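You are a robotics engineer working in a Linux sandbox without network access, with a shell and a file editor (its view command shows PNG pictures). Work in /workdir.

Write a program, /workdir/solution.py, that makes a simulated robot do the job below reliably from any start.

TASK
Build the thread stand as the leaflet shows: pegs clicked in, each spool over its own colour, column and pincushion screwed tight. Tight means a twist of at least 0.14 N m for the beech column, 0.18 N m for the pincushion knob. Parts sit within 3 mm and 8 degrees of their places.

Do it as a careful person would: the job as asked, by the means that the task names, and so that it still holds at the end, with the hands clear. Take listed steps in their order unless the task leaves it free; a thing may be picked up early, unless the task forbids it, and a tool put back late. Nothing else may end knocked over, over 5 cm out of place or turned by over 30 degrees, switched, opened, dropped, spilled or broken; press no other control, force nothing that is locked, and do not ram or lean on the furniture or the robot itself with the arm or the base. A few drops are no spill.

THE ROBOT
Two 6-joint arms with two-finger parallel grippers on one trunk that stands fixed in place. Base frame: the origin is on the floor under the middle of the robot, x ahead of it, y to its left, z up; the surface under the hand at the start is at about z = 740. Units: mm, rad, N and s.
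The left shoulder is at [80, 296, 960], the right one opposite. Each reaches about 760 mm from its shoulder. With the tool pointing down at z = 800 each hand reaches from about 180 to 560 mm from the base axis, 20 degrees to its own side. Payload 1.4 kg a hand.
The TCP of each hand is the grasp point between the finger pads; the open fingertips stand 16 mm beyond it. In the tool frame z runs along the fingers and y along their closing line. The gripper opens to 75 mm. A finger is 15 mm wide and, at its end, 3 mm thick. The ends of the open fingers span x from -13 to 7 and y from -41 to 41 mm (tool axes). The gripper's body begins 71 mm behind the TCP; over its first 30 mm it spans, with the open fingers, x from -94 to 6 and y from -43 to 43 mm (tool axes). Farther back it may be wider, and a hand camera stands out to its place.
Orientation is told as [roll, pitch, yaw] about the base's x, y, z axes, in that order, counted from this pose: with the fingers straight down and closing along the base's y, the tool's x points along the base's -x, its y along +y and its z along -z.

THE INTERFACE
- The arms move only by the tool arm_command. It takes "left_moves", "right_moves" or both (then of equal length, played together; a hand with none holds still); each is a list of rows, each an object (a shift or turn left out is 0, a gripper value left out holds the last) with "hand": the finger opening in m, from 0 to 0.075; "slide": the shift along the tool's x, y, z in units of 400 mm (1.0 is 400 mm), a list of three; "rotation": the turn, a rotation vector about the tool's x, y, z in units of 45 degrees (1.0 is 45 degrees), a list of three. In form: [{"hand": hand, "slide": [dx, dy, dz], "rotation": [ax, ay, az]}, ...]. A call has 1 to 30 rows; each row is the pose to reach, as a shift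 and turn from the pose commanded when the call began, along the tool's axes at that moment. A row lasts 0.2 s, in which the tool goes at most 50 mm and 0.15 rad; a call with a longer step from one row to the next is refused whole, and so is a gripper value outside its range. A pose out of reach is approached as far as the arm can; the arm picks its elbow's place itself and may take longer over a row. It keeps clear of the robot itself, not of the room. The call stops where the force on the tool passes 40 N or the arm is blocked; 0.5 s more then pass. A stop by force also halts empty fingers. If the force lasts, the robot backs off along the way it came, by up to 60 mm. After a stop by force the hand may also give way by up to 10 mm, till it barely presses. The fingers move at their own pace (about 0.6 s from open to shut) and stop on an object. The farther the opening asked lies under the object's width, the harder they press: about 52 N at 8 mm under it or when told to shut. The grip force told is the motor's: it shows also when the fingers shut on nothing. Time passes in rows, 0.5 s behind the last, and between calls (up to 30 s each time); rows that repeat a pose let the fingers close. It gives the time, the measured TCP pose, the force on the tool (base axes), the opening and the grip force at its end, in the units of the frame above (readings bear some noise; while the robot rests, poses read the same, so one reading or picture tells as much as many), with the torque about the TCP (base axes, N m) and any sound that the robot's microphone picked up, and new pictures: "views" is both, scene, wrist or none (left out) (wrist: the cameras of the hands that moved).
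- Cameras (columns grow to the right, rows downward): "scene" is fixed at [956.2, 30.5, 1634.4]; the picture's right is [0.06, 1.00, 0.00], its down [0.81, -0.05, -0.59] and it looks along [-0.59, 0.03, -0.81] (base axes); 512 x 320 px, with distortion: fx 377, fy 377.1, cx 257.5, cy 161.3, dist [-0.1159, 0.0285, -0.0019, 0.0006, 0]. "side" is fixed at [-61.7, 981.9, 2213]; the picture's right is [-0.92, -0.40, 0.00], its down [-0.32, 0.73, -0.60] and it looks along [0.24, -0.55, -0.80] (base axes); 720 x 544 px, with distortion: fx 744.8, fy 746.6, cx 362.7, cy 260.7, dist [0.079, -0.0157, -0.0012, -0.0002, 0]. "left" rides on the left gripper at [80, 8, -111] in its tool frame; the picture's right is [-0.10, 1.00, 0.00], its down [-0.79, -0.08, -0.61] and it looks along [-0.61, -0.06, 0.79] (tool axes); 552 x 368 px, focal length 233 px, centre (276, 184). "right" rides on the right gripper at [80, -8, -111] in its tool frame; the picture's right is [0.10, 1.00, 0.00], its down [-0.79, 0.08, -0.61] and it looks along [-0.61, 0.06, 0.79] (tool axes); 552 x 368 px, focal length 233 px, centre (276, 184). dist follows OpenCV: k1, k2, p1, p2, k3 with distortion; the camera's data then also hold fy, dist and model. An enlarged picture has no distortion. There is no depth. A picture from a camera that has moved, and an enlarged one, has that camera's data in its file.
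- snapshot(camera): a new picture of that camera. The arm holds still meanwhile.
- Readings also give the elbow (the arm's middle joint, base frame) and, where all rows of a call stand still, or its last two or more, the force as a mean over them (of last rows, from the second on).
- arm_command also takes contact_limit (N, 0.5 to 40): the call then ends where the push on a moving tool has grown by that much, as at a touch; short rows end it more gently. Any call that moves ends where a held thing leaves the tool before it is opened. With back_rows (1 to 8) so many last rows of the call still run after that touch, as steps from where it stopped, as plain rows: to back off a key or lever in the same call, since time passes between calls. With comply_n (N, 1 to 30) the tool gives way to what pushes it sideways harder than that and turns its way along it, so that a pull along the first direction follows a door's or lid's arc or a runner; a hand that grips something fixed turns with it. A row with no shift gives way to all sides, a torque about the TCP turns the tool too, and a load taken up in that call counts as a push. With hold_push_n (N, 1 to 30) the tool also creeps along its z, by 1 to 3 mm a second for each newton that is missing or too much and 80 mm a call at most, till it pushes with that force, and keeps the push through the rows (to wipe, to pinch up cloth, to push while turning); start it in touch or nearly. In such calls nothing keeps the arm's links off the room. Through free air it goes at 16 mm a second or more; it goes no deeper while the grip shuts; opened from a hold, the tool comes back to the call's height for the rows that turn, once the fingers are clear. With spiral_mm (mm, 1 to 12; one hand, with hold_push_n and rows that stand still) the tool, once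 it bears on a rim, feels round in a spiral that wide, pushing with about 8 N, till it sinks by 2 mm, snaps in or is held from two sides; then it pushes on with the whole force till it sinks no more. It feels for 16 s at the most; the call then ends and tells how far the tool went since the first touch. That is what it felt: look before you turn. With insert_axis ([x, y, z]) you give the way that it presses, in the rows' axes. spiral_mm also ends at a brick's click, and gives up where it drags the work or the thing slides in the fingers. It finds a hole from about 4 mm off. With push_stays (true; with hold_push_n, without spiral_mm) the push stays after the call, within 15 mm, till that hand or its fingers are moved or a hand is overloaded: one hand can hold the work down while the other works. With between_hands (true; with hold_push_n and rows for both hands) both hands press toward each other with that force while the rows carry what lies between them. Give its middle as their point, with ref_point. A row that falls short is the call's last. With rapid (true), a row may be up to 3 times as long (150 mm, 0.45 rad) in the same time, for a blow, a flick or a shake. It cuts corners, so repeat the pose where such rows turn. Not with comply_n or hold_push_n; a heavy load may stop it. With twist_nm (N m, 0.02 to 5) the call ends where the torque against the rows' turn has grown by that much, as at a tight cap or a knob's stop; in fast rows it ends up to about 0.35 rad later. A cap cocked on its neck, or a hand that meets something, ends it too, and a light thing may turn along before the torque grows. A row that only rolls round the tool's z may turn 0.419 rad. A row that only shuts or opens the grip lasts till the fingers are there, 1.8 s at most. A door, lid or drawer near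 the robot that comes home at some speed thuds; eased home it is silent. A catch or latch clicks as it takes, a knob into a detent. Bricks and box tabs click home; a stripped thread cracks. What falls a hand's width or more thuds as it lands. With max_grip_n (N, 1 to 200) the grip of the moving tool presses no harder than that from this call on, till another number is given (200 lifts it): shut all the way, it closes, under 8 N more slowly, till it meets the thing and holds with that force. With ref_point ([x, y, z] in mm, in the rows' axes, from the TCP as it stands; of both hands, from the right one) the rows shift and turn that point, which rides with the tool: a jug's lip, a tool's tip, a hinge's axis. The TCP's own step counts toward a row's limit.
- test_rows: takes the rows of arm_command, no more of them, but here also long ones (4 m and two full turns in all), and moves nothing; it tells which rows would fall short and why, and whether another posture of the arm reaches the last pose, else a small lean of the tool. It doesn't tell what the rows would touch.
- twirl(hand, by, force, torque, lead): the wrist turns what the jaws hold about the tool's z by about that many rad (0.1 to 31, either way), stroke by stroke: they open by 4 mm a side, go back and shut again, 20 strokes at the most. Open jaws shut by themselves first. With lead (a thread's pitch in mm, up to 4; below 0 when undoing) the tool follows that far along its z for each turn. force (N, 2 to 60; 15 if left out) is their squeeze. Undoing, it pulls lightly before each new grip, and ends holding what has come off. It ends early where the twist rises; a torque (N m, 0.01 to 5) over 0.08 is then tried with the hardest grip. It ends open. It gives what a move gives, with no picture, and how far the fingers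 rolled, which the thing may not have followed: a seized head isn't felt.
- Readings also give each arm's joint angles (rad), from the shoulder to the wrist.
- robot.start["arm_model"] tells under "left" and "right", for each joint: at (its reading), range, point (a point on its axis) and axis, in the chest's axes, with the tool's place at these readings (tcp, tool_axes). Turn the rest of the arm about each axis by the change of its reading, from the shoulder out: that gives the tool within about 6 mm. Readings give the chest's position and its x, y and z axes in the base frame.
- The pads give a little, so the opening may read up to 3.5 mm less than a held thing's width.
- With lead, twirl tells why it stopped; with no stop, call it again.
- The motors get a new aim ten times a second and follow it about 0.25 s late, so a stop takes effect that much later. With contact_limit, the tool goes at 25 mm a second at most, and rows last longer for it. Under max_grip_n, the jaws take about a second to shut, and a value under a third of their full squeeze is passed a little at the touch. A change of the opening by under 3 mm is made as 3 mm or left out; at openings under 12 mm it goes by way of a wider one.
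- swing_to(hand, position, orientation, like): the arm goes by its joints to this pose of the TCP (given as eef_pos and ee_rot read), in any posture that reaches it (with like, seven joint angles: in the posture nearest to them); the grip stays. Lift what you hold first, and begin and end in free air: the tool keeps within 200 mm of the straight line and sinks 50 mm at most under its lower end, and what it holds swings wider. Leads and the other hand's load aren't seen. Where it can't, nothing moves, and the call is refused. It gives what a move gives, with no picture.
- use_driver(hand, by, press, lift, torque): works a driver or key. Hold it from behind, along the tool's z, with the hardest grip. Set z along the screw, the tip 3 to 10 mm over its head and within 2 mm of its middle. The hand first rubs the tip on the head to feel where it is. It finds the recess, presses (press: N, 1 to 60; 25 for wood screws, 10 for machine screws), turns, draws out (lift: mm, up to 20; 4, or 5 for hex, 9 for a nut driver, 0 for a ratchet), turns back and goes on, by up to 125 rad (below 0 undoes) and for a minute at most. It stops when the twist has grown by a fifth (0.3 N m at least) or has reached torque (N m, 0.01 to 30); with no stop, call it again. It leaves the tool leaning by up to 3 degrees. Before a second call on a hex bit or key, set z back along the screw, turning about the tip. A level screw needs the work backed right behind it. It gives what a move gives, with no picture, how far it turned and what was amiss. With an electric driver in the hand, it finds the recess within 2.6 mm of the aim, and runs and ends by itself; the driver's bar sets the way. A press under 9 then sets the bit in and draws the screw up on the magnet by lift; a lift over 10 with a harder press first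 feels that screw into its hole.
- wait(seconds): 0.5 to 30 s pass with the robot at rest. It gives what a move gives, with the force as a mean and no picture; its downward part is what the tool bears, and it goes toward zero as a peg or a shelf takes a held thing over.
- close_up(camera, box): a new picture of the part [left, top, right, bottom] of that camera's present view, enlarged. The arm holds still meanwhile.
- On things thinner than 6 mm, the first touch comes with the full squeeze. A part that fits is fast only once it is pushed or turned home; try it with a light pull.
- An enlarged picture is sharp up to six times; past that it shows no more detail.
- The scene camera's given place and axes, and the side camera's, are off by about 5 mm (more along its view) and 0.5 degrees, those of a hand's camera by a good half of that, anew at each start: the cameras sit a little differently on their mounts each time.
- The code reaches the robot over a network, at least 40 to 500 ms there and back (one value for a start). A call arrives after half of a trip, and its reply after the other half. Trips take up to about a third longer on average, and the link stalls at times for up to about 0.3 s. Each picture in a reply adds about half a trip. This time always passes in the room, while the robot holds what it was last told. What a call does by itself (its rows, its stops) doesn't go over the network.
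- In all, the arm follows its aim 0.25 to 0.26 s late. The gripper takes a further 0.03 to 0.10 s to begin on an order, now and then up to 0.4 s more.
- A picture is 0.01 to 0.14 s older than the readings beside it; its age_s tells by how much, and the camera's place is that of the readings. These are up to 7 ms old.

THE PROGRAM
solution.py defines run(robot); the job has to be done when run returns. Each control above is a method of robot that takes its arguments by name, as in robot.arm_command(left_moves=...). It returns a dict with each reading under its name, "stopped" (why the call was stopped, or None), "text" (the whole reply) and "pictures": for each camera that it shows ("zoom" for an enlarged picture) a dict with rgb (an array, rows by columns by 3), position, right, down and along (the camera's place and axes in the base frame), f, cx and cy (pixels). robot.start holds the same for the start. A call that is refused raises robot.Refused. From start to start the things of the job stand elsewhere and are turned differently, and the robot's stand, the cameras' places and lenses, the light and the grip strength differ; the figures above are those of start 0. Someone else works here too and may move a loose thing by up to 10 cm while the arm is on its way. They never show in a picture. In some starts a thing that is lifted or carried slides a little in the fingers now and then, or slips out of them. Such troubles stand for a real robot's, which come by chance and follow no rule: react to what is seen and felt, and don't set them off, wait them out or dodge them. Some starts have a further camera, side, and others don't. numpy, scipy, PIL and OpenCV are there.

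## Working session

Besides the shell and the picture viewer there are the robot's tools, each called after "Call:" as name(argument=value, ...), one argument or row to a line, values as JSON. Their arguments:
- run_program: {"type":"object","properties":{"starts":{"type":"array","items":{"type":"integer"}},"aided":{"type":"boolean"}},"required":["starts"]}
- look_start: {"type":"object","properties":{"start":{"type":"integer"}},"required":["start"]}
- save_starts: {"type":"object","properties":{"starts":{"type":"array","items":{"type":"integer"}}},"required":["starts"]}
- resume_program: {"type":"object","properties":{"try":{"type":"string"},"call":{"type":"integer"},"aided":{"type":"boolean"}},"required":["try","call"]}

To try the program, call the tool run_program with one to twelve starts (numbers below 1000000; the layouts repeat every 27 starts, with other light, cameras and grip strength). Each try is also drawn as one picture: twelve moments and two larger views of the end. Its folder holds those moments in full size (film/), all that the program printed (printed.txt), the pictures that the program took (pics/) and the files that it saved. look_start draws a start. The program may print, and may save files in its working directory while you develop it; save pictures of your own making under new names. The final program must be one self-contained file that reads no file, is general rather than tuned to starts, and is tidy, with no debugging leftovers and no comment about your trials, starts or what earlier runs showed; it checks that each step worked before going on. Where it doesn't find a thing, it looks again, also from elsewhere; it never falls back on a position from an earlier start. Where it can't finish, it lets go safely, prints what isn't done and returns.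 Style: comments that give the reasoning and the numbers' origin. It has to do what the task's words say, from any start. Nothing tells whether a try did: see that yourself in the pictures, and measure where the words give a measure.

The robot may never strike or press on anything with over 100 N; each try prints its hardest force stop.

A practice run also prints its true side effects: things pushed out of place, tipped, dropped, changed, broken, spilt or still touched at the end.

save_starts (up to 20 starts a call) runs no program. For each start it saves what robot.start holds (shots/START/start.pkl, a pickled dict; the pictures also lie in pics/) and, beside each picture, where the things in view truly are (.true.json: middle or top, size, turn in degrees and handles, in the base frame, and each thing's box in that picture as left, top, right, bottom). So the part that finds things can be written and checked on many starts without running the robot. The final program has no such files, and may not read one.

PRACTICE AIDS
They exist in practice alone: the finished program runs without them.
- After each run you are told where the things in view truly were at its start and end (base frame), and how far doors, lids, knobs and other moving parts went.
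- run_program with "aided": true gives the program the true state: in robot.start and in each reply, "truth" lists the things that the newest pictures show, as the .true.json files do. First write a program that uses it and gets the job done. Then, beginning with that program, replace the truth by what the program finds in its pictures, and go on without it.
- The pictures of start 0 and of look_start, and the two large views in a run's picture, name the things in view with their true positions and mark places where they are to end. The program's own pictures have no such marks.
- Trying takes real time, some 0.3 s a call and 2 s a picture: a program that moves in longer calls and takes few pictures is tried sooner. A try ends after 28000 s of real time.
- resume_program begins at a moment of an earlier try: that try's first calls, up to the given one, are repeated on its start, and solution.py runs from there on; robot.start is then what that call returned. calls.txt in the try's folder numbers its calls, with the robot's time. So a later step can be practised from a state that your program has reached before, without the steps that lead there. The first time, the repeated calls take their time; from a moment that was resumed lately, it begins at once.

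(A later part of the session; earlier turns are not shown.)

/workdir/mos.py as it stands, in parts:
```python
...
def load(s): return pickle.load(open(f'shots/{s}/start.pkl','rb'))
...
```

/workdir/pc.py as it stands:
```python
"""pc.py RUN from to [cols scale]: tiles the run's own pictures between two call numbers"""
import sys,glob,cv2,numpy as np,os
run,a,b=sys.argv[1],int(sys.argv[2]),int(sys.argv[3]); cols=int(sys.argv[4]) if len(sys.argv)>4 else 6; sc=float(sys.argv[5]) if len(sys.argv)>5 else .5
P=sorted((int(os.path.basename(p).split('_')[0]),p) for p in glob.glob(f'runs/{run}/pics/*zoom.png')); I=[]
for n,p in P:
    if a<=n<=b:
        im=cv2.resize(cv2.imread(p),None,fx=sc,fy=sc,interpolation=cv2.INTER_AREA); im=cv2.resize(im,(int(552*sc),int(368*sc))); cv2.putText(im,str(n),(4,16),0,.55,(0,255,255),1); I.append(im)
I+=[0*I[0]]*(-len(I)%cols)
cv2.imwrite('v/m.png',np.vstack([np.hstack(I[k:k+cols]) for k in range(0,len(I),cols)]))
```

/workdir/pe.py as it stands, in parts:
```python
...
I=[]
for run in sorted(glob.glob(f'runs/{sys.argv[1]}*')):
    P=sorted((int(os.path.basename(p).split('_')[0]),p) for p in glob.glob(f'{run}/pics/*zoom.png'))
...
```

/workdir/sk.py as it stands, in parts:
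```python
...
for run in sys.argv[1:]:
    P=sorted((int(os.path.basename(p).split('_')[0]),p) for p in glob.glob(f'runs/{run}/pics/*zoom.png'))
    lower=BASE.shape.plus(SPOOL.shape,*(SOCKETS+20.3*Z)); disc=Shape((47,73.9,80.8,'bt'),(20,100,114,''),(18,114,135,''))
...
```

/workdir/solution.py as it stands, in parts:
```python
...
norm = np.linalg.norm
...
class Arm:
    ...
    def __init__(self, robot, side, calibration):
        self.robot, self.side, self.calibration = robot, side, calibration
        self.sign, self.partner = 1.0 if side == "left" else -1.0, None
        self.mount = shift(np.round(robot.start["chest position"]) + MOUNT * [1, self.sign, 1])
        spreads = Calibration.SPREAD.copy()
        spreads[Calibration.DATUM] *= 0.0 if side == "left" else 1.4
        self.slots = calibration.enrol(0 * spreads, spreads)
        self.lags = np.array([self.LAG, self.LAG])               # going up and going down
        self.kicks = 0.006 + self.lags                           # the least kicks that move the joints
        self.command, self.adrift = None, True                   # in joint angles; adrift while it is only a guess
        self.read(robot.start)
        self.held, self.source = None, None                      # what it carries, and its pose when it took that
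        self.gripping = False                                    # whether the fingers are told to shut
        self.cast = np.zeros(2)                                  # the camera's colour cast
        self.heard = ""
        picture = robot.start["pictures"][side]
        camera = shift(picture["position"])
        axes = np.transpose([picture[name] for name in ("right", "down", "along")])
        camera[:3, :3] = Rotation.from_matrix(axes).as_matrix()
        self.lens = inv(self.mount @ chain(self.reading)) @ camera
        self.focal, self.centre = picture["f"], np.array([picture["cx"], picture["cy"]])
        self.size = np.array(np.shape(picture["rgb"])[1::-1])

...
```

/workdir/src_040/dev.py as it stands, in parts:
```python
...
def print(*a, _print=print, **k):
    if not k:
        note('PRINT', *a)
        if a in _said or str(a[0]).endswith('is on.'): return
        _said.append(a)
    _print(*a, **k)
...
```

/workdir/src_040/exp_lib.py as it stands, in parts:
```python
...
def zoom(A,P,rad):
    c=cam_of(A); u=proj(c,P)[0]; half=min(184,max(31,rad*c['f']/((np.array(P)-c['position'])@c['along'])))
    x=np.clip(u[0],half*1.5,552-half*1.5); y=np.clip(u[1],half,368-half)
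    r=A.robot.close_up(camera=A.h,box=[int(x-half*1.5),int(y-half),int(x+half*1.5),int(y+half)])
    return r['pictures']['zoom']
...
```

Call:
run_program(
  starts=[135,136,138,139,140,143,144,145,149,151,152,156],
)

```text
start 135: the program ran to its end; ended at 1770 s after 896 calls; force stops 0; side effects: none; picture: runs/040_start135/film.png
truly, at the start (base frame, mm): thread stand base middle [443.0, 81.0, 760.0], turned 92.0 degrees; cotton spool middle [465.0, -230.0, 764.0], turned 163.0 degrees; cotton spool middle [432.0, -152.0, 764.0], turned 121.0 degrees; cotton spool middle [553.0, -238.0, 764.0], turned 16.0 degrees; cotton spool middle [560.0, -296.0, 764.0], turned -127.0 degrees; cotton spool middle [348.0, -185.0, 764.0], turned 80.0 degrees; bobbin shelf middle [536.0, 305.0, 757.0], turned -68.0 degrees; pink bobbin middle [386.0, -108.0, 758.0], turned -173.0 degrees; pink bobbin middle [416.0, -326.0, 750.0], turned -180.0 degrees; pink bobbin middle [334.0, -301.0, 750.0], turned -86.0 degrees; beech column middle [547.0, 435.0, 796.0], turned -88.0 degrees; spool peg middle [347.0, 435.0, 780.0], turned -88.0 degrees; spool peg middle [349.0, 350.0, 780.0], turned -88.0 degrees; spool peg middle [352.0, 265.0, 780.0], turned -88.0 degrees; spool peg middle [428.0, 397.0, 780.0], turned -88.0 degrees; spool peg middle [431.0, 307.0, 780.0], turned -88.0 degrees
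truly, at the end (base frame, mm): thread stand base middle [443.0, 81.0, 760.0], turned 92.0 degrees; cotton spool middle [504.0, 83.0, 804.0], turned -136.0 degrees; cotton spool middle [460.0, 140.0, 803.0], turned 142.0 degrees; cotton spool middle [392.0, 115.0, 803.0], turned 44.0 degrees; cotton spool middle [394.0, 43.0, 803.0], turned -77.0 degrees; cotton spool middle [464.0, 23.0, 803.0], turned 99.0 degrees; bobbin shelf middle [442.0, 81.0, 849.0], turned -146.0 degrees; pink bobbin middle [457.0, 112.0, 849.0], turned -100.0 degrees; pink bobbin middle [461.0, 52.0, 849.0], turned -83.0 degrees; pink bobbin middle [407.0, 79.0, 849.0], turned -51.0 degrees; beech column middle [443.0, 81.0, 818.0], turned -133.0 degrees; spool peg middle [394.0, 43.0, 798.0], turned 175.0 degrees; spool peg middle [464.0, 23.0, 798.0], turned -140.0 degrees; spool peg middle [392.0, 116.0, 798.0], turned -37.0 degrees; spool peg middle [461.0, 140.0, 798.0], turned -67.0 degrees; spool peg middle [505.0, 83.0, 798.0], turned -117.0 degrees
The column is tight at 0.43 N m after 4.1 turns.
The column is on.
The peg is on.
The peg is on.
The peg is on.
The peg is on.
The peg is on.
The red spool is on.
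The yellow spool is on.
The green spool is on.
The white spool is on.
The blue spool is on.
The shelf is on.
The bobbin is on.
The bobbin is on.
The bobbin is on.
The pincushion is tight at 0.70 N m after 6.2 turns.
The pincushion is on.
The thread stand is built.

start 136: the program ran to its end; ended at 1756 s after 979 calls; force stops 0; side effects: none; picture: runs/040_start136/film.png
truly, at the start (base frame, mm): thread stand base middle [505.0, 45.0, 760.0], turned -86.0 degrees; cotton spool middle [510.0, -274.0, 764.0], turned -140.0 degrees; cotton spool middle [344.0, -110.0, 760.0], turned -165.0 degrees; cotton spool middle [606.0, -296.0, 764.0], turned 179.0 degrees; cotton spool middle [382.0, -245.0, 764.0], turned 37.0 degrees; cotton spool middle [386.0, -329.0, 764.0], turned 167.0 degrees; bobbin shelf middle [594.0, 278.0, 757.0], turned -68.0 degrees; pink bobbin middle [536.0, -198.0, 750.0], turned 144.0 degrees; pink bobbin middle [579.0, -229.0, 750.0], turned -164.0 degrees; pink bobbin middle [548.0, -354.0, 750.0], turned 1.0 degrees; beech column middle [606.0, 409.0, 796.0], turned -88.0 degrees; spool peg middle [406.0, 408.0, 780.0], turned -88.0 degrees; spool peg middle [408.0, 323.0, 780.0], turned -88.0 degrees; spool peg middle [410.0, 238.0, 780.0], turned -88.0 degrees; spool peg middle [487.0, 371.0, 780.0], turned -88.0 degrees; spool peg middle [489.0, 281.0, 780.0], turned -88.0 degrees
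truly, at the end (base frame, mm): thread stand base middle [503.0, 45.0, 760.0], turned -88.0 degrees; cotton spool middle [441.0, 43.0, 803.0], turned -119.0 degrees; cotton spool middle [486.0, -15.0, 803.0], turned -148.0 degrees; cotton spool middle [555.0, 10.0, 803.0], turned -136.0 degrees; cotton spool middle [552.0, 83.0, 803.0], turned 30.0 degrees; cotton spool middle [482.0, 103.0, 803.0], turned -154.0 degrees; bobbin shelf middle [503.0, 45.0, 849.0], turned -88.0 degrees; pink bobbin middle [538.0, 46.0, 849.0], turned 165.0 degrees; pink bobbin middle [485.0, 74.0, 849.0], turned -144.0 degrees; pink bobbin middle [487.0, 14.0, 849.0], turned 10.0 degrees; beech column middle [503.0, 45.0, 818.0], turned -133.0 degrees; spool peg middle [482.0, 103.0, 798.0], turned -91.0 degrees; spool peg middle [552.0, 83.0, 798.0], turned -128.0 degrees; spool peg middle [486.0, -15.0, 798.0], turned -100.0 degrees; spool peg middle [441.0, 43.0, 798.0], turned -170.0 degrees; spool peg middle [555.0, 10.0, 798.0], turned -132.0 degrees
The column is tight at 0.40 N m after 4.1 turns.
The column is on.
The peg is on.
The peg is on.
The peg is on.
The peg is on.
The peg is on.
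The white spool is on.
The blue spool is on.
The green spool is on.
The yellow spool is on.
The red spool is on.
The shelf is on.
The bobbin is on.
The bobbin is on.
The bobbin is on.
The pincushion is tight at 0.71 N m after 6.2 turns.
The pincushion is on.
The thread stand is built.

start 138: the program ran to its end; ended at 1951 s after 987 calls; force stops 0; side effects: none; picture: runs/040_start138/film.png
truly, at the start (base frame, mm): thread stand base middle [498.0, 3.0, 760.0], turned 45.0 degrees; cotton spool middle [466.0, -316.0, 764.0], turned 103.0 degrees; cotton spool middle [531.0, -177.0, 764.0], turned -64.0 degrees; cotton spool middle [547.0, -234.0, 764.0], turned 59.0 degrees; cotton spool middle [499.0, -372.0, 764.0], turned 19.0 degrees; cotton spool middle [395.0, -329.0, 764.0], turned -7.0 degrees; bobbin shelf middle [587.0, 260.0, 757.0], turned -72.0 degrees; pink bobbin middle [658.0, -179.0, 754.0], turned 154.0 degrees; pink bobbin middle [619.0, -327.0, 750.0], turned 73.0 degrees; pink bobbin middle [479.0, -272.0, 750.0], turned -80.0 degrees; beech column middle [607.0, 389.0, 796.0], turned -92.0 degrees; spool peg middle [407.0, 402.0, 780.0], turned -92.0 degrees; spool peg middle [404.0, 317.0, 780.0], turned -92.0 degrees; spool peg middle [401.0, 232.0, 780.0], turned -92.0 degrees; spool peg middle [486.0, 359.0, 780.0], turned -92.0 degrees; spool peg middle [482.0, 269.0, 780.0], turned -92.0 degrees
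truly, at the end (base frame, mm): thread stand base middle [494.0, 7.0, 760.0], turned 31.0 degrees; cotton spool middle [526.0, -47.0, 803.0], turned 100.0 degrees; cotton spool middle [554.0, 21.0, 803.0], turned -58.0 degrees; cotton spool middle [499.0, 68.0, 803.0], turned 40.0 degrees; cotton spool middle [437.0, 30.0, 803.0], turned 32.0 degrees; cotton spool middle [454.0, -40.0, 803.0], turned 41.0 degrees; bobbin shelf middle [493.0, 6.0, 849.0], turned -88.0 degrees; pink bobbin middle [476.0, -24.0, 849.0], turned 81.0 degrees; pink bobbin middle [474.0, 37.0, 849.0], turned 136.0 degrees; pink bobbin middle [528.0, 8.0, 849.0], turned -54.0 degrees; beech column middle [494.0, 7.0, 818.0], turned -149.0 degrees; spool peg middle [454.0, -41.0, 798.0], turned -169.0 degrees; spool peg middle [499.0, 68.0, 798.0], turned -110.0 degrees; spool peg middle [526.0, -46.0, 798.0], turned -127.0 degrees; spool peg middle [554.0, 21.0, 798.0], turned -168.0 degrees; spool peg middle [437.0, 30.0, 798.0], turned 134.0 degrees
The column is tight at 0.92 N m after 4.0 turns.
The column is on.
The peg is on.
The peg is on.
The peg is on.
The peg is on.
The peg is on.
The green spool is on.
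The red spool is on.
The blue spool is on.
The white spool is on.
The yellow spool is on.
The shelf is on.
The bobbin isn't where it was expected; looking for it.
Setback: the bobbin has turned up elsewhere.
The bobbin is on.
The bobbin is on.
The bobbin is on.
The pincushion is tight at 0.55 N m after 6.1 turns.
The pincushion is on.
The thread stand is built.

start 139: the program ran to its end; ended at 1830 s after 841 calls; force stops 0; side effects: none; picture: runs/040_start139/film.png
truly, at the start (base frame, mm): thread stand base middle [327.0, 115.0, 760.0], turned -33.0 degrees; cotton spool middle [401.0, -178.0, 764.0], turned -170.0 degrees; cotton spool middle [460.0, -109.0, 764.0], turned 169.0 degrees; cotton spool middle [517.0, -187.0, 764.0], turned -104.0 degrees; cotton spool middle [274.0, -192.0, 764.0], turned 150.0 degrees; cotton spool middle [335.0, -258.0, 764.0], turned -136.0 degrees; bobbin shelf middle [498.0, 385.0, 757.0], turned -67.0 degrees; pink bobbin middle [528.0, 41.0, 746.0], turned 92.0 degrees; pink bobbin middle [353.0, -170.0, 750.0], turned -80.0 degrees; pink bobbin middle [419.0, -269.0, 750.0], turned -123.0 degrees; beech column middle [505.0, 515.0, 796.0], turned -87.0 degrees; spool peg middle [305.0, 509.0, 780.0], turned -87.0 degrees; spool peg middle [310.0, 424.0, 780.0], turned -87.0 degrees; spool peg middle [315.0, 339.0, 780.0], turned -87.0 degrees; spool peg middle [388.0, 473.0, 780.0], turned -87.0 degrees; spool peg middle [393.0, 384.0, 780.0], turned -87.0 degrees
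truly, at the end (base frame, mm): thread stand base middle [327.0, 115.0, 760.0], turned -33.0 degrees; cotton spool middle [293.0, 63.0, 803.0], turned -130.0 degrees; cotton spool middle [365.0, 66.0, 803.0], turned -179.0 degrees; cotton spool middle [384.0, 136.0, 803.0], turned -84.0 degrees; cotton spool middle [324.0, 177.0, 803.0], turned 157.0 degrees; cotton spool middle [266.0, 132.0, 803.0], turned -72.0 degrees; bobbin shelf middle [327.0, 116.0, 849.0], turned -153.0 degrees; pink bobbin middle [342.0, 85.0, 849.0], turned 131.0 degrees; pink bobbin middle [346.0, 145.0, 849.0], turned -105.0 degrees; pink bobbin middle [292.0, 117.0, 849.0], turned -96.0 degrees; beech column middle [327.0, 115.0, 818.0], turned -142.0 degrees; spool peg middle [324.0, 177.0, 798.0], turned -126.0 degrees; spool peg middle [365.0, 67.0, 798.0], turned -144.0 degrees; spool peg middle [293.0, 63.0, 798.0], turned -155.0 degrees; spool peg middle [385.0, 137.0, 798.0], turned -146.0 degrees; spool peg middle [267.0, 132.0, 798.0], turned 159.0 degrees
The column is tight at 0.38 N m after 4.1 turns.
The column is on.
The peg is on.
The peg is on.
The peg is on.
The peg is on.
The peg is on.
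The green spool is on.
The blue spool is on.
The white spool is on.
The yellow spool is on.
The red spool is on.
The shelf is on.
The bobbin is on.
The bobbin is on.
The bobbin is on.
The pincushion is tight at 0.55 N m after 6.1 turns.
The pincushion is on.
The thread stand is built.

start 140: the program ran to its end; ended at 1810 s after 892 calls; force stops 0; side effects: none; picture: runs/040_start140/film.png
truly, at the start (base frame, mm): thread stand base middle [422.0, 17.0, 760.0], turned 168.0 degrees; cotton spool middle [547.0, -296.0, 764.0], turned 139.0 degrees; cotton spool middle [405.0, -127.0, 760.0], turned 122.0 degrees; cotton spool middle [439.0, -379.0, 764.0], turned -35.0 degrees; cotton spool middle [591.0, -361.0, 764.0], turned 129.0 degrees; cotton spool middle [390.0, -310.0, 764.0], turned -77.0 degrees; bobbin shelf middle [596.0, 273.0, 757.0], turned -69.0 degrees; pink bobbin middle [623.0, -52.0, 746.0], turned -4.0 degrees; pink bobbin middle [498.0, -281.0, 750.0], turned -67.0 degrees; pink bobbin middle [532.0, -240.0, 750.0], turned 113.0 degrees; beech column middle [610.0, 403.0, 796.0], turned -89.0 degrees; spool peg middle [410.0, 405.0, 780.0], turned -89.0 degrees; spool peg middle [411.0, 320.0, 780.0], turned -89.0 degrees; spool peg middle [412.0, 235.0, 780.0], turned -89.0 degrees; spool peg middle [490.0, 366.0, 780.0], turned -89.0 degrees; spool peg middle [491.0, 276.0, 780.0], turned -89.0 degrees
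truly, at the end (base frame, mm): thread stand base middle [422.0, 17.0, 760.0], turned 168.0 degrees; cotton spool middle [435.0, 77.0, 803.0], turned -173.0 degrees; cotton spool middle [368.0, 48.0, 803.0], turned -175.0 degrees; cotton spool middle [375.0, -24.0, 803.0], turned 13.0 degrees; cotton spool middle [447.0, -40.0, 803.0], turned 165.0 degrees; cotton spool middle [483.0, 23.0, 803.0], turned -41.0 degrees; bobbin shelf middle [421.0, 18.0, 849.0], turned -72.0 degrees; pink bobbin middle [415.0, -16.0, 849.0], turned 4.0 degrees; pink bobbin middle [395.0, 41.0, 849.0], turned 18.0 degrees; pink bobbin middle [454.0, 29.0, 849.0], turned 143.0 degrees; beech column middle [422.0, 17.0, 818.0], turned -144.0 degrees; spool peg middle [376.0, -24.0, 798.0], turned -163.0 degrees; spool peg middle [483.0, 24.0, 798.0], turned -123.0 degrees; spool peg middle [368.0, 48.0, 798.0], turned 177.0 degrees; spool peg middle [447.0, -39.0, 798.0], turned 166.0 degrees; spool peg middle [435.0, 78.0, 798.0], turned -105.0 degrees
The column is tight at 0.36 N m after 4.1 turns.
The column is on.
The peg is on.
The peg is on.
The peg is on.
The peg is on.
The peg is on.
The white spool is on.
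The red spool is on.
The blue spool is on.
The yellow spool is on.
The green spool is on.
The shelf is on.
The bobbin is on.
The bobbin is on.
The bobbin is on.
The pincushion is tight at 0.55 N m after 6.1 turns.
The pincushion is on.
The thread stand is built.

start 143: the program ran to its end; ended at 2757 s after 1442 calls; force stops 0; side effects: none; picture: runs/040_start143/film.png
truly, at the start (base frame, mm): thread stand base middle [518.0, -75.0, 760.0], turned -104.0 degrees; cotton spool middle [565.0, -337.0, 764.0], turned -94.0 degrees; cotton spool middle [373.0, -291.0, 764.0], turned -115.0 degrees; cotton spool middle [452.0, -437.0, 764.0], turned 161.0 degrees; cotton spool middle [476.0, -368.0, 764.0], turned 175.0 degrees; cotton spool middle [396.0, -459.0, 764.0], turned -92.0 degrees; bobbin shelf middle [619.0, 149.0, 757.0], turned -70.0 degrees; pink bobbin middle [367.0, -182.0, 746.0], turned -57.0 degrees; pink bobbin middle [606.0, -342.0, 758.0], turned -92.0 degrees; pink bobbin middle [531.0, -418.0, 750.0], turned -6.0 degrees; beech column middle [636.0, 279.0, 796.0], turned -90.0 degrees; spool peg middle [436.0, 286.0, 780.0], turned -90.0 degrees; spool peg middle [435.0, 201.0, 780.0], turned -90.0 degrees; spool peg middle [434.0, 116.0, 780.0], turned -90.0 degrees; spool peg middle [515.0, 245.0, 780.0], turned -90.0 degrees; spool peg middle [515.0, 155.0, 780.0], turned -90.0 degrees
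truly, at the end (base frame, mm): thread stand base middle [518.0, -75.0, 760.0], turned -105.0 degrees; cotton spool middle [458.0, -59.0, 803.0], turned -99.0 degrees; cotton spool middle [484.0, -127.0, 803.0], turned -60.0 degrees; cotton spool middle [557.0, -123.0, 803.0], turned -138.0 degrees; cotton spool middle [575.0, -53.0, 803.0], turned -135.0 degrees; cotton spool middle [514.0, -13.0, 803.0], turned -54.0 degrees; bobbin shelf middle [517.0, -76.0, 849.0], turned -104.0 degrees; pink bobbin middle [551.0, -85.0, 849.0], turned -33.0 degrees; pink bobbin middle [493.0, -102.0, 849.0], turned -70.0 degrees; pink bobbin middle [508.0, -43.0, 849.0], turned 73.0 degrees; beech column middle [518.0, -75.0, 818.0], turned -138.0 degrees; spool peg middle [485.0, -127.0, 798.0], turned -141.0 degrees; spool peg middle [458.0, -59.0, 798.0], turned -151.0 degrees; spool peg middle [576.0, -52.0, 798.0], turned -117.0 degrees; spool peg middle [514.0, -13.0, 798.0], turned -109.0 degrees; spool peg middle [557.0, -123.0, 798.0], turned -32.0 degrees
Setback: the column can't be lined up with its seat.
The column is tight at 0.59 N m after 4.0 turns.
The column is on.
The peg is on.
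Setback: the fingers didn't get the peg.
Setback: the peg doesn't go on.
Setback: the peg doesn't go on.
The peg is on.
The peg is on.
The peg is on.
The peg is on.
The blue spool is on.
The white spool is on.
The green spool is on.
The red spool is on.
The yellow spool is on.
The shelf is on.
The bobbin is on.
The bobbin is on.
The bobbin is on.
The pincushion is tight at 0.57 N m after 6.1 turns.
The pincushion is on.
The thread stand is built.

start 144: the program ran to its end; ended at 2009 s after 928 calls; force stops 0; side effects: none; picture: runs/040_start144/film.png
truly, at the start (base frame, mm): thread stand base middle [311.0, 113.0, 760.0], turned -12.0 degrees; cotton spool middle [389.0, -133.0, 764.0], turned 62.0 degrees; cotton spool middle [457.0, -100.0, 764.0], turned 107.0 degrees; cotton spool middle [378.0, -204.0, 764.0], turned -17.0 degrees; cotton spool middle [364.0, -271.0, 764.0], turned -164.0 degrees; cotton spool middle [295.0, -280.0, 764.0], turned 18.0 degrees; bobbin shelf middle [467.0, 332.0, 757.0], turned -69.0 degrees; pink bobbin middle [390.0, -75.0, 750.0], turned -62.0 degrees; pink bobbin middle [278.0, -159.0, 750.0], turned 63.0 degrees; pink bobbin middle [425.0, -199.0, 758.0], turned -93.0 degrees; beech column middle [479.0, 463.0, 796.0], turned -89.0 degrees; spool peg middle [279.0, 464.0, 780.0], turned -89.0 degrees; spool peg middle [281.0, 379.0, 780.0], turned -89.0 degrees; spool peg middle [283.0, 294.0, 780.0], turned -89.0 degrees; spool peg middle [360.0, 425.0, 780.0], turned -89.0 degrees; spool peg middle [362.0, 335.0, 780.0], turned -89.0 degrees
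truly, at the end (base frame, mm): thread stand base middle [311.0, 113.0, 760.0], turned -12.0 degrees; cotton spool middle [298.0, 52.0, 803.0], turned 111.0 degrees; cotton spool middle [364.0, 82.0, 803.0], turned 114.0 degrees; cotton spool middle [357.0, 154.0, 803.0], turned 26.0 degrees; cotton spool middle [286.0, 170.0, 803.0], turned -90.0 degrees; bobbin shelf middle [311.0, 112.0, 849.0], turned -132.0 degrees; pink bobbin middle [317.0, 146.0, 849.0], turned -11.0 degrees; pink bobbin middle [277.0, 101.0, 849.0], turned 12.0 degrees; pink bobbin middle [336.0, 89.0, 849.0], turned -48.0 degrees; beech column middle [311.0, 113.0, 818.0], turned -124.0 degrees; spool peg middle [357.0, 155.0, 798.0], turned -178.0 degrees; spool peg middle [365.0, 82.0, 798.0], turned 171.0 degrees; spool peg middle [299.0, 52.0, 798.0], turned -88.0 degrees; spool peg middle [250.0, 106.0, 798.0], turned 173.0 degrees; spool peg middle [286.0, 170.0, 798.0], turned -76.0 degrees; pincushion knob middle [311.0, 113.0, 877.0], turned 81.0 degrees
The column is tight at 0.56 N m after 4.1 turns.
The column is on.
The peg is on.
The peg is on.
The peg is on.
The peg is on.
The peg is on.
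The green spool is on.
The blue spool is on.
The white spool isn't where it was expected; looking for it.
Setback: the white spool has turned up elsewhere.
The white spool is on.
The yellow spool is on.
The red spool is on.
The shelf is on.
The bobbin is on.
The bobbin is on.
The bobbin is on.
The pincushion is tight at 0.63 N m after 6.1 turns.
The pincushion is on.
The thread stand is built.

start 145: the program ran to its end; ended at 2022 s after 901 calls; force stops 0; side effects: none; picture: runs/040_start145/film.png
truly, at the start (base frame, mm): thread stand base middle [427.0, -64.0, 760.0], turned -12.0 degrees; cotton spool middle [490.0, -285.0, 764.0], turned -90.0 degrees; cotton spool middle [396.0, -218.0, 764.0], turned -147.0 degrees; cotton spool middle [429.0, -366.0, 764.0], turned -157.0 degrees; cotton spool middle [548.0, -421.0, 764.0], turned 81.0 degrees; cotton spool middle [425.0, -423.0, 764.0], turned -173.0 degrees; bobbin shelf middle [619.0, 169.0, 757.0], turned -67.0 degrees; pink bobbin middle [656.0, -182.0, 750.0], turned -169.0 degrees; pink bobbin middle [546.0, -294.0, 750.0], turned 104.0 degrees; pink bobbin middle [611.0, -366.0, 750.0], turned 79.0 degrees; beech column middle [628.0, 300.0, 796.0], turned -87.0 degrees; spool peg middle [428.0, 295.0, 780.0], turned -87.0 degrees; spool peg middle [432.0, 211.0, 780.0], turned -87.0 degrees; spool peg middle [436.0, 126.0, 780.0], turned -87.0 degrees; spool peg middle [510.0, 259.0, 780.0], turned -87.0 degrees; spool peg middle [514.0, 169.0, 780.0], turned -87.0 degrees
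truly, at the end (base frame, mm): thread stand base middle [427.0, -64.0, 760.0], turned -12.0 degrees; cotton spool middle [414.0, -124.0, 803.0], turned -101.0 degrees; cotton spool middle [480.0, -95.0, 803.0], turned -138.0 degrees; cotton spool middle [472.0, -22.0, 803.0], turned 173.0 degrees; cotton spool middle [401.0, -7.0, 803.0], turned 162.0 degrees; cotton spool middle [365.0, -70.0, 803.0], turned -142.0 degrees; bobbin shelf middle [427.0, -63.0, 849.0], turned -132.0 degrees; pink bobbin middle [452.0, -86.0, 849.0], turned 123.0 degrees; pink bobbin middle [394.0, -73.0, 849.0], turned 152.0 degrees; pink bobbin middle [433.0, -29.0, 849.0], turned 123.0 degrees; beech column middle [427.0, -64.0, 818.0], turned -132.0 degrees; spool peg middle [414.0, -124.0, 798.0], turned -112.0 degrees; spool peg middle [365.0, -70.0, 798.0], turned -146.0 degrees; spool peg middle [480.0, -95.0, 798.0], turned -86.0 degrees; spool peg middle [473.0, -22.0, 798.0], turned -107.0 degrees; pincushion knob middle [427.0, -64.0, 877.0], turned 101.0 degrees
The column is tight at 0.57 N m after 4.1 turns.
The column is on.
The peg is on.
The peg is on.
The peg is on.
The peg is on.
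The peg is on.
The green spool is on.
The blue spool is on.
The yellow spool is on.
The white spool is on.
The red spool is on.
The shelf is on.
The bobbin is on.
The bobbin is on.
Setback: the fingers didn't get the bobbin.
Setback: the fingers didn't get the bobbin.
Setback: the fingers didn't get the bobbin.
The bobbin is on.
The pincushion is tight at 0.60 N m after 6.1 turns.
The pincushion is on.
The thread stand is built.

start 149: the program ran to its end; ended at 1814 s after 891 calls; force stops 0; side effects: none; picture: runs/040_start149/film.png
truly, at the start (base frame, mm): thread stand base middle [441.0, 116.0, 760.0], turned -105.0 degrees; cotton spool middle [520.0, -160.0, 764.0], turned -58.0 degrees; cotton spool middle [314.0, -29.0, 760.0], turned -126.0 degrees; cotton spool middle [570.0, -196.0, 764.0], turned 5.0 degrees; cotton spool middle [327.0, -258.0, 764.0], turned 103.0 degrees; cotton spool middle [381.0, -257.0, 764.0], turned 30.0 degrees; bobbin shelf middle [560.0, 360.0, 757.0], turned -72.0 degrees; pink bobbin middle [302.0, 64.0, 746.0], turned -70.0 degrees; pink bobbin middle [358.0, -135.0, 750.0], turned -73.0 degrees; pink bobbin middle [480.0, -240.0, 750.0], turned 106.0 degrees; beech column middle [579.0, 490.0, 796.0], turned -92.0 degrees; spool peg middle [379.0, 500.0, 780.0], turned -92.0 degrees; spool peg middle [377.0, 415.0, 780.0], turned -92.0 degrees; spool peg middle [374.0, 331.0, 780.0], turned -92.0 degrees; spool peg middle [458.0, 458.0, 780.0], turned -92.0 degrees; spool peg middle [455.0, 368.0, 780.0], turned -92.0 degrees
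truly, at the end (base frame, mm): thread stand base middle [441.0, 116.0, 760.0], turned -105.0 degrees; cotton spool middle [381.0, 132.0, 803.0], turned -11.0 degrees; cotton spool middle [407.0, 64.0, 803.0], turned -119.0 degrees; cotton spool middle [481.0, 68.0, 803.0], turned 49.0 degrees; cotton spool middle [498.0, 139.0, 803.0], turned 98.0 degrees; cotton spool middle [438.0, 178.0, 803.0], turned 83.0 degrees; bobbin shelf middle [440.0, 117.0, 849.0], turned -105.0 degrees; pink bobbin middle [473.0, 108.0, 849.0], turned -49.0 degrees; pink bobbin middle [416.0, 93.0, 849.0], turned -94.0 degrees; pink bobbin middle [432.0, 150.0, 849.0], turned 161.0 degrees; beech column middle [441.0, 116.0, 818.0], turned -139.0 degrees; spool peg middle [381.0, 133.0, 798.0], turned 132.0 degrees; spool peg middle [499.0, 139.0, 798.0], turned -130.0 degrees; spool peg middle [438.0, 178.0, 798.0], turned -91.0 degrees; spool peg middle [480.0, 68.0, 797.0], turned -154.0 degrees; spool peg middle [407.0, 64.0, 798.0], turned -142.0 degrees
The column is tight at 0.53 N m after 4.1 turns.
The column is on.
The peg is on.
The peg is on.
The peg is on.
The peg is on.
The peg is on.
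The white spool is on.
The blue spool is on.
The green spool is on.
The red spool isn't where it was expected; looking for it.
Setback: the red spool has turned up elsewhere.
The red spool is on.
The yellow spool is on.
The shelf is on.
The bobbin is on.
The bobbin is on.
The bobbin is on.
The pincushion is tight at 0.61 N m after 6.1 turns.
The pincushion is on.
The thread stand is built.

start 151: the program ran to its end; ended at 1968 s after 839 calls; force stops 0; side effects: none; picture: runs/040_start151/film.png
truly, at the start (base frame, mm): thread stand base middle [410.0, 123.0, 760.0], turned 109.0 degrees; cotton spool middle [273.0, -274.0, 764.0], turned -177.0 degrees; cotton spool middle [291.0, -93.0, 764.0], turned -171.0 degrees; cotton spool middle [519.0, -205.0, 764.0], turned -73.0 degrees; cotton spool middle [339.0, -157.0, 764.0], turned 125.0 degrees; cotton spool middle [443.0, -150.0, 764.0], turned -67.0 degrees; bobbin shelf middle [490.0, 354.0, 757.0], turned -67.0 degrees; pink bobbin middle [253.0, 39.0, 746.0], turned 109.0 degrees; pink bobbin middle [348.0, -267.0, 750.0], turned 5.0 degrees; pink bobbin middle [510.0, -268.0, 750.0], turned -169.0 degrees; beech column middle [498.0, 485.0, 796.0], turned -87.0 degrees; spool peg middle [298.0, 479.0, 780.0], turned -87.0 degrees; spool peg middle [302.0, 394.0, 780.0], turned -87.0 degrees; spool peg middle [307.0, 309.0, 780.0], turned -87.0 degrees; spool peg middle [380.0, 443.0, 780.0], turned -87.0 degrees; spool peg middle [385.0, 353.0, 780.0], turned -87.0 degrees
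truly, at the end (base frame, mm): thread stand base middle [410.0, 124.0, 760.0], turned 108.0 degrees; cotton spool middle [468.0, 143.0, 803.0], turned -172.0 degrees; cotton spool middle [409.0, 186.0, 803.0], turned -110.0 degrees; cotton spool middle [351.0, 142.0, 803.0], turned -15.0 degrees; cotton spool middle [373.0, 74.0, 803.0], turned 148.0 degrees; cotton spool middle [447.0, 73.0, 803.0], turned -46.0 degrees; bobbin shelf middle [409.0, 124.0, 849.0], turned -132.0 degrees; pink bobbin middle [416.0, 158.0, 849.0], turned 48.0 degrees; pink bobbin middle [376.0, 112.0, 849.0], turned 53.0 degrees; pink bobbin middle [434.0, 100.0, 849.0], turned -147.0 degrees; beech column middle [410.0, 124.0, 818.0], turned -138.0 degrees; spool peg middle [410.0, 186.0, 798.0], turned -111.0 degrees; spool peg middle [447.0, 74.0, 798.0], turned -142.0 degrees; spool peg middle [351.0, 142.0, 798.0], turned 173.0 degrees; spool peg middle [469.0, 143.0, 798.0], turned -133.0 degrees; spool peg middle [374.0, 73.0, 798.0], turned -137.0 degrees
The column is tight at 0.66 N m after 4.1 turns.
The column is on.
The peg is on.
The peg is on.
The peg is on.
The peg is on.
The peg is on.
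The red spool is on.
The white spool is on.
The green spool is on.
The yellow spool is on.
The blue spool is on.
The shelf is on.
The bobbin is on.
The bobbin isn't where it was expected; looking for it.
Setback: the bobbin has turned up elsewhere.
The bobbin is on.
The bobbin is on.
The pincushion is tight at 0.59 N m after 6.1 turns.
The pincushion is on.
The thread stand is built.

start 152: the program ran to its end; ended at 1817 s after 846 calls; force stops 0; side effects: none; picture: runs/040_start152/film.png
truly, at the start (base frame, mm): thread stand base middle [349.0, -93.0, 760.0], turned -135.0 degrees; cotton spool middle [476.0, -370.0, 764.0], turned 89.0 degrees; cotton spool middle [441.0, -264.0, 764.0], turned 19.0 degrees; cotton spool middle [373.0, -439.0, 764.0], turned -5.0 degrees; cotton spool middle [422.0, -431.0, 764.0], turned -58.0 degrees; cotton spool middle [477.0, -472.0, 764.0], turned 157.0 degrees; bobbin shelf middle [571.0, 149.0, 757.0], turned -71.0 degrees; pink bobbin middle [507.0, -225.0, 750.0], turned 166.0 degrees; pink bobbin middle [481.0, -418.0, 750.0], turned -180.0 degrees; pink bobbin middle [574.0, -370.0, 750.0], turned -77.0 degrees; beech column middle [589.0, 278.0, 796.0], turned -91.0 degrees; spool peg middle [389.0, 288.0, 780.0], turned -91.0 degrees; spool peg middle [387.0, 203.0, 780.0], turned -91.0 degrees; spool peg middle [385.0, 118.0, 780.0], turned -91.0 degrees; spool peg middle [468.0, 246.0, 780.0], turned -91.0 degrees; spool peg middle [466.0, 156.0, 780.0], turned -91.0 degrees
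truly, at the end (base frame, mm): thread stand base middle [349.0, -93.0, 760.0], turned -135.0 degrees; cotton spool middle [305.0, -50.0, 803.0], turned 168.0 degrees; cotton spool middle [293.0, -121.0, 803.0], turned 47.0 degrees; cotton spool middle [359.0, -154.0, 803.0], turned 6.0 degrees; cotton spool middle [410.0, -102.0, 803.0], turned -6.0 degrees; cotton spool middle [377.0, -37.0, 803.0], turned -151.0 degrees; bobbin shelf middle [349.0, -94.0, 849.0], turned -15.0 degrees; pink bobbin middle [315.0, -102.0, 849.0], turned 103.0 degrees; pink bobbin middle [357.0, -60.0, 849.0], turned -66.0 degrees; pink bobbin middle [373.0, -118.0, 849.0], turned -68.0 degrees; beech column middle [349.0, -93.0, 818.0], turned -149.0 degrees; spool peg middle [377.0, -37.0, 797.0], turned -94.0 degrees; spool peg middle [410.0, -102.0, 798.0], turned -112.0 degrees; spool peg middle [305.0, -49.0, 798.0], turned 171.0 degrees; spool peg middle [359.0, -154.0, 798.0], turned 180.0 degrees; spool peg middle [294.0, -121.0, 798.0], turned -129.0 degrees
The column is tight at 0.59 N m after 4.1 turns.
The column is on.
The peg is on.
The peg is on.
The peg is on.
The peg is on.
The peg is on.
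The white spool is on.
The blue spool is on.
The yellow spool is on.
The green spool is on.
The red spool is on.
The shelf is on.
The bobbin is on.
The bobbin is on.
The bobbin is on.
The pincushion is tight at 0.49 N m after 6.1 turns.
The pincushion is on.
The thread stand is built.

start 156: the program ran to its end; ended at 1733 s after 928 calls; force stops 0; side effects: none; picture: runs/040_start156/film.png
truly, at the start (base frame, mm): thread stand base middle [510.0, -3.0, 760.0], turned -13.0 degrees; cotton spool middle [469.0, -321.0, 764.0], turned -149.0 degrees; cotton spool middle [492.0, -184.0, 764.0], turned -110.0 degrees; cotton spool middle [479.0, -377.0, 764.0], turned 85.0 degrees; cotton spool middle [378.0, -241.0, 764.0], turned 136.0 degrees; cotton spool middle [407.0, -333.0, 764.0], turned 10.0 degrees; bobbin shelf middle [586.0, 260.0, 757.0], turned -67.0 degrees; pink bobbin middle [603.0, -172.0, 750.0], turned 75.0 degrees; pink bobbin middle [538.0, -324.0, 750.0], turned -1.0 degrees; pink bobbin middle [553.0, -258.0, 750.0], turned 76.0 degrees; beech column middle [594.0, 391.0, 796.0], turned -87.0 degrees; spool peg middle [394.0, 384.0, 780.0], turned -87.0 degrees; spool peg middle [398.0, 300.0, 780.0], turned -87.0 degrees; spool peg middle [403.0, 215.0, 780.0], turned -87.0 degrees; spool peg middle [476.0, 349.0, 780.0], turned -87.0 degrees; spool peg middle [481.0, 259.0, 780.0], turned -87.0 degrees
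truly, at the end (base frame, mm): thread stand base middle [510.0, -3.0, 760.0], turned -13.0 degrees; cotton spool middle [496.0, -63.0, 804.0], turned -86.0 degrees; cotton spool middle [563.0, -36.0, 804.0], turned -67.0 degrees; cotton spool middle [556.0, 37.0, 803.0], turned 88.0 degrees; cotton spool middle [486.0, 53.0, 803.0], turned 156.0 degrees; cotton spool middle [449.0, -9.0, 803.0], turned 31.0 degrees; bobbin shelf middle [509.0, -3.0, 849.0], turned -133.0 degrees; pink bobbin middle [517.0, 31.0, 849.0], turned 100.0 degrees; pink bobbin middle [477.0, -13.0, 849.0], turned 47.0 degrees; pink bobbin middle [534.0, -27.0, 849.0], turned 80.0 degrees; beech column middle [510.0, -3.0, 818.0], turned -133.0 degrees; spool peg middle [449.0, -9.0, 798.0], turned -177.0 degrees; spool peg middle [497.0, -64.0, 799.0], turned -102.0 degrees; spool peg middle [564.0, -35.0, 798.0], turned -92.0 degrees; spool peg middle [557.0, 37.0, 798.0], turned -135.0 degrees; spool peg middle [486.0, 54.0, 798.0], turned -57.0 degrees
The column is tight at 0.40 N m after 4.1 turns.
The column is on.
The peg is on.
The peg is on.
The peg is on.
The peg is on.
The peg is on.
The green spool is on.
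The yellow spool is on.
The blue spool is on.
The red spool is on.
The white spool is on.
The shelf is on.
The bobbin isn't where it was expected; looking for it.
Setback: the bobbin has turned up elsewhere.
The bobbin is on.
The bobbin is on.
The bobbin is on.
The pincushion is tight at 0.51 N m after 6.1 turns.
The pincushion is on.
The thread stand is built.
```

```bash
cd /workdir && cmp solution.py solution_040.py && cmp solution.py runs/040_start156/solution.py && echo same && cat > pr.py <<'E'
"""pr.py RUNPREFIX: tiles the widest pictures of each run's last check"""
import sys,glob,cv2,numpy as np,os,json
I=[]
for run in sorted(glob.glob(f'runs/{sys.argv[1]}*')):
    P=sorted((int(os.path.basename(p).split('_')[0]),p) for p in glob.glob(f'{run}/pics/*zoom.png'))[-40:]
    G=[]
    for n,p in P:
        j=json.load(open(p[:-3]+'json'))
        if not G or np.linalg.norm(np.subtract(G[-1][0],j['position']))>3: G.append([j['position'],[]])
        G[-1][1].append((n,p))
    k=max(i for i,g in enumerate(G) if len(g[1])>=10)
    for g in (G[k],G[-1] if k<len(G)-1 else G[k-1]):
        n,p=g[1][0]; im=cv2.resize(cv2.imread(p),(450,300),interpolation=cv2.INTER_AREA); im=(255*(im/255)**.7).astype(np.uint8)
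        cv2.putText(im,run.split('start')[1]+':'+str(n),(4,16),0,.55,(0,255,255),1); I.append(im)
I+=[0*I[0]]*(-len(I)%4)
cv2.imwrite('v/m.png',np.vstack([np.hstack(I[k:k+4]) for k in range(0,len(I),4)]))
E
python3 pr.py 040
```

```text
same
```

View /workdir/v/m.png

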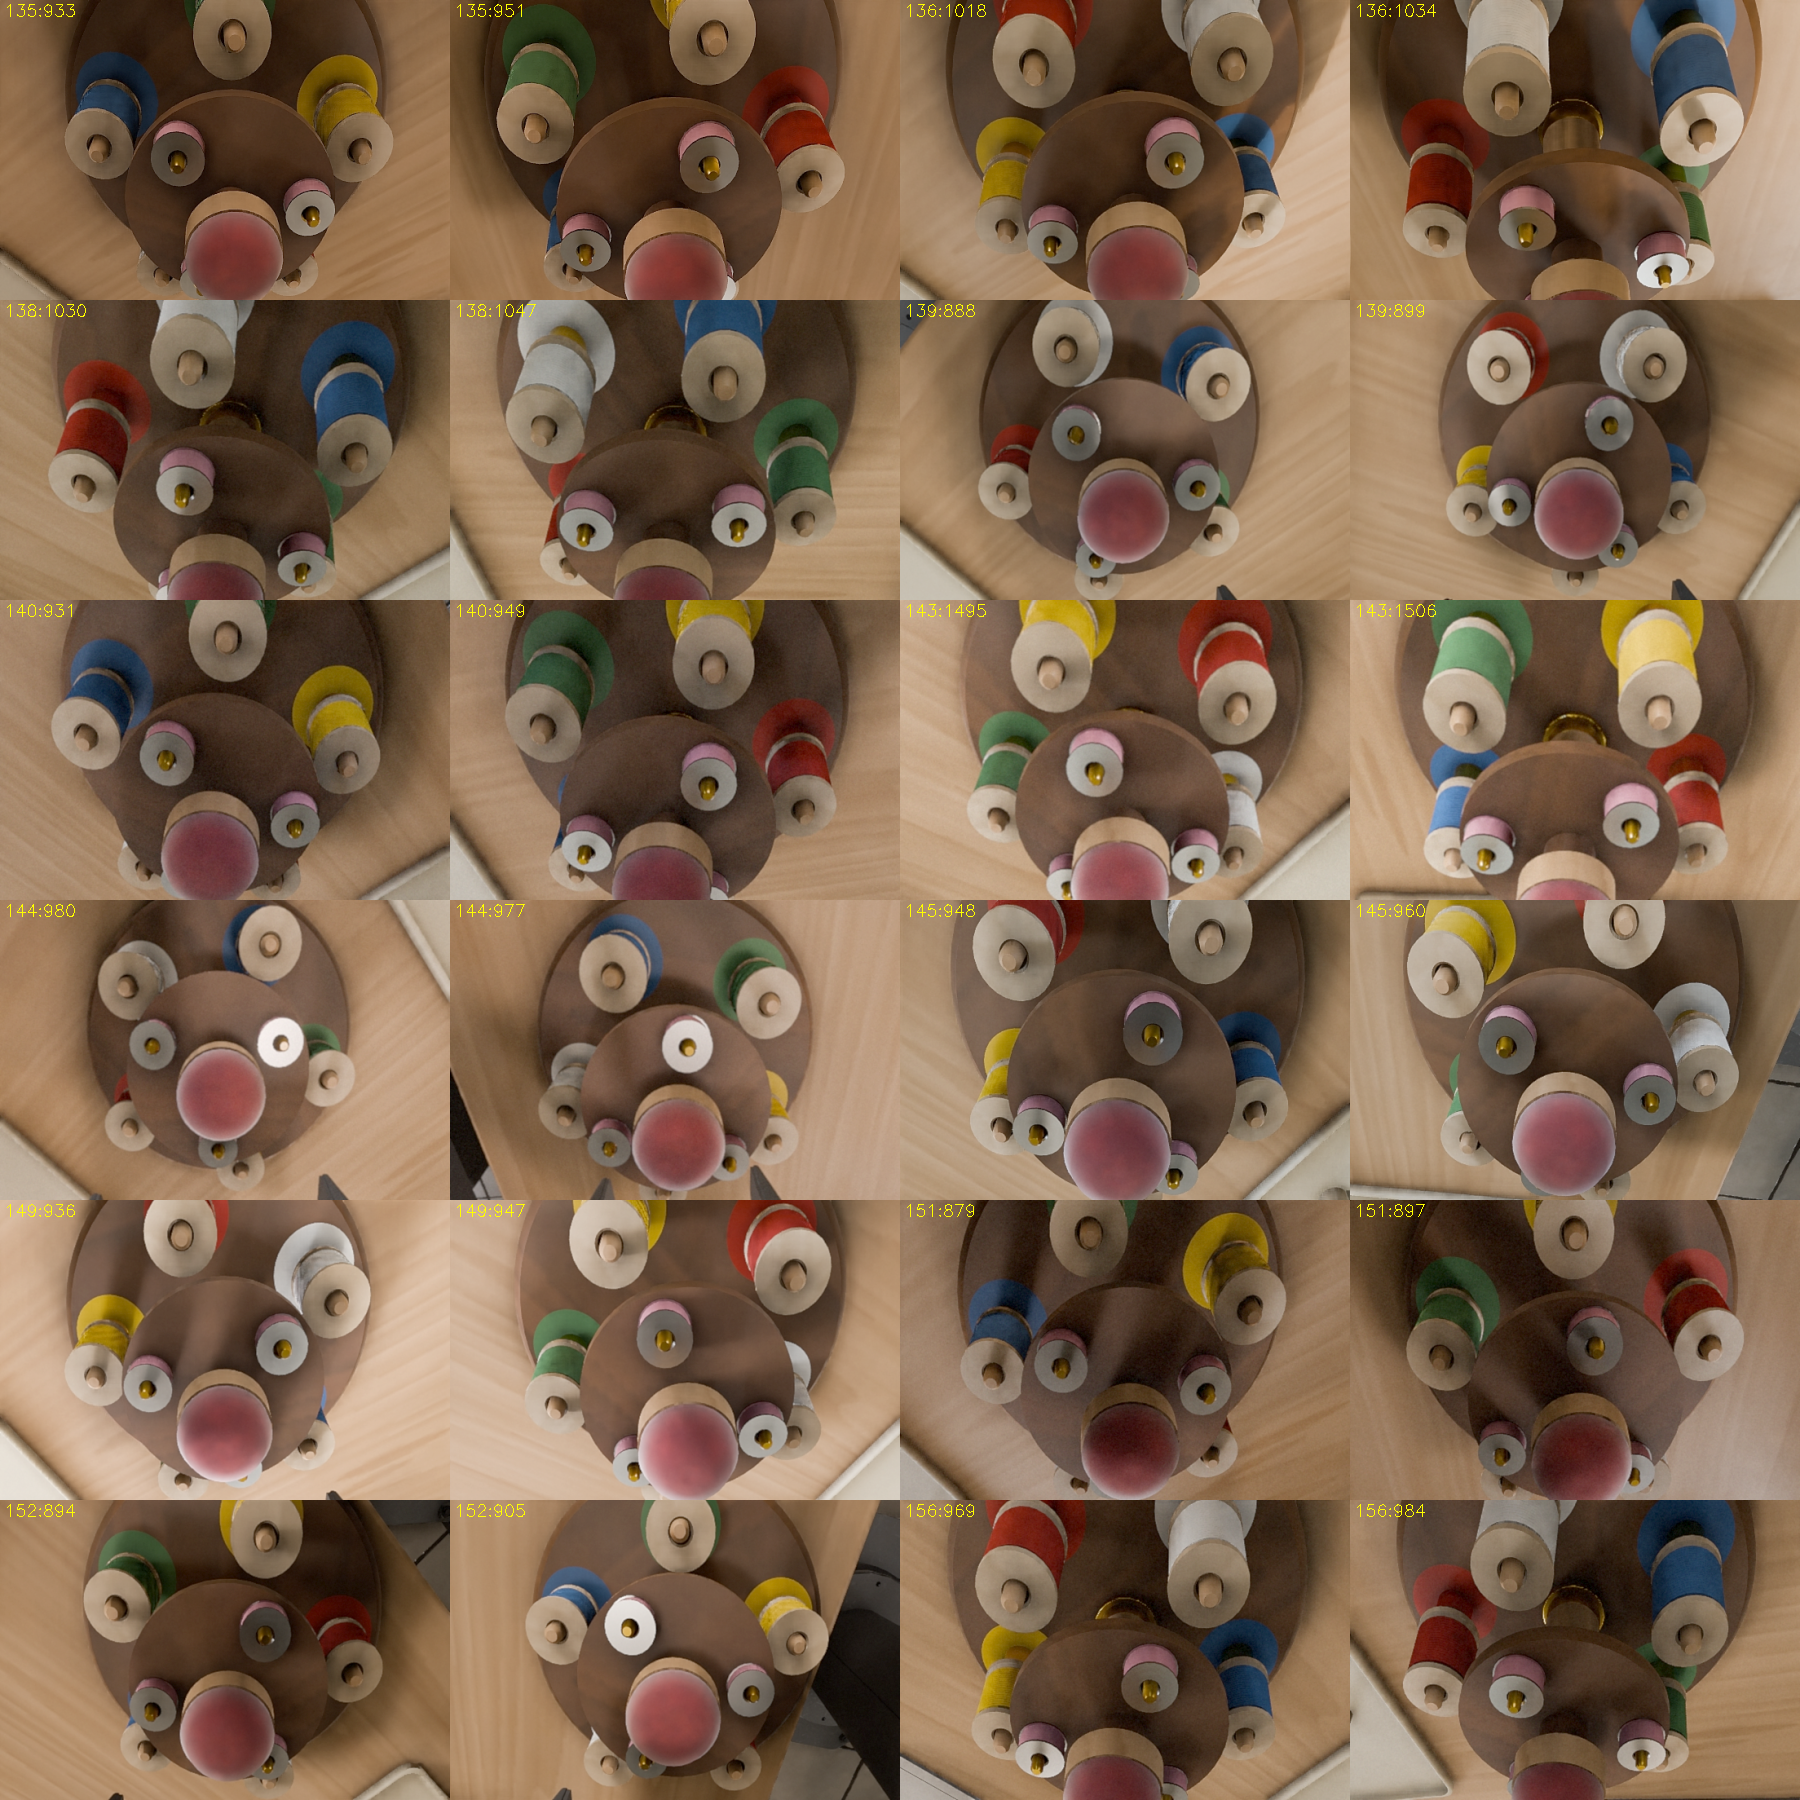

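```bash
cd /workdir; python3 - <<'E'
import itertools
for r in (156,):
    L=[l.split() for l in open(f'runs/040_start{r}/calls.txt')]
    out=[]
    for k,g in itertools.groupby(L,key=lambda l:l[3]):
        g=list(g); out.append(f"{g[0][0]}:{'A' if k=='arm_command' else 'p' if k=='close_up' else k}{len(g)}")
    print(' '.join(o for o in out if 170<int(o.split(':')[0])<440))
E
grep -h "pressed\|no snap" runs/032_*/notes.txt | awk '{print $1,$2,$NF}' | sort | uniq -c | sort -k3n | head -30; python3 pc.py 040_start156 200 440 12 0.28
```

```text
178:p1 179:A8 187:p1 188:A8 196:p1 197:A8 205:p1 206:A8 214:p1 215:A8 223:p2 225:A4 229:p1 230:A1 231:p1 232:A4 236:p1 237:A1 238:p2 240:A1 241:p2 243:A3 246:p1 247:A5 252:p2 254:A3 257:p1 258:A1 259:p1 260:A3 263:p1 264:A2 266:p2 268:A1 269:p2 271:A1 272:p2 274:A1 275:p2 277:A6 283:p2 285:A6 291:p1 292:A6 298:p2 300:A2 302:p1 303:A1 304:p1 305:A2 307:p1 308:A1 309:p2 311:A1 312:p2 314:A8 322:p2 324:A7 331:p1 332:A6 338:p2 340:A1 341:p1 342:A1 343:p1 344:A2 346:p1 347:A1 348:p2 350:A1 351:p2 353:A2 355:p1 356:A6 362:p2 364:A1 365:p1 366:A1 367:p1 368:A2 370:p1 371:A2 373:p2 375:A1 376:p2 378:A10 388:p1 389:A6 395:p2 397:A3 400:p1 401:A1 402:p1 403:A2 405:p1 406:A1 407:p3 410:A1 411:p3 414:A6 420:p1 421:A2 423:p1 424:A3 427:p2 429:A1 430:p1 431:A1 432:p1 433:A2 435:p1 436:A1 437:p3
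     60 pressed 8 False
     19 pressed 11 True
     41 pressed 11 False
     12 pressed 14 False
     29 pressed 14 True
      1 pressed 17 False
     11 pressed 17 True
      1 pressed 20 True
```

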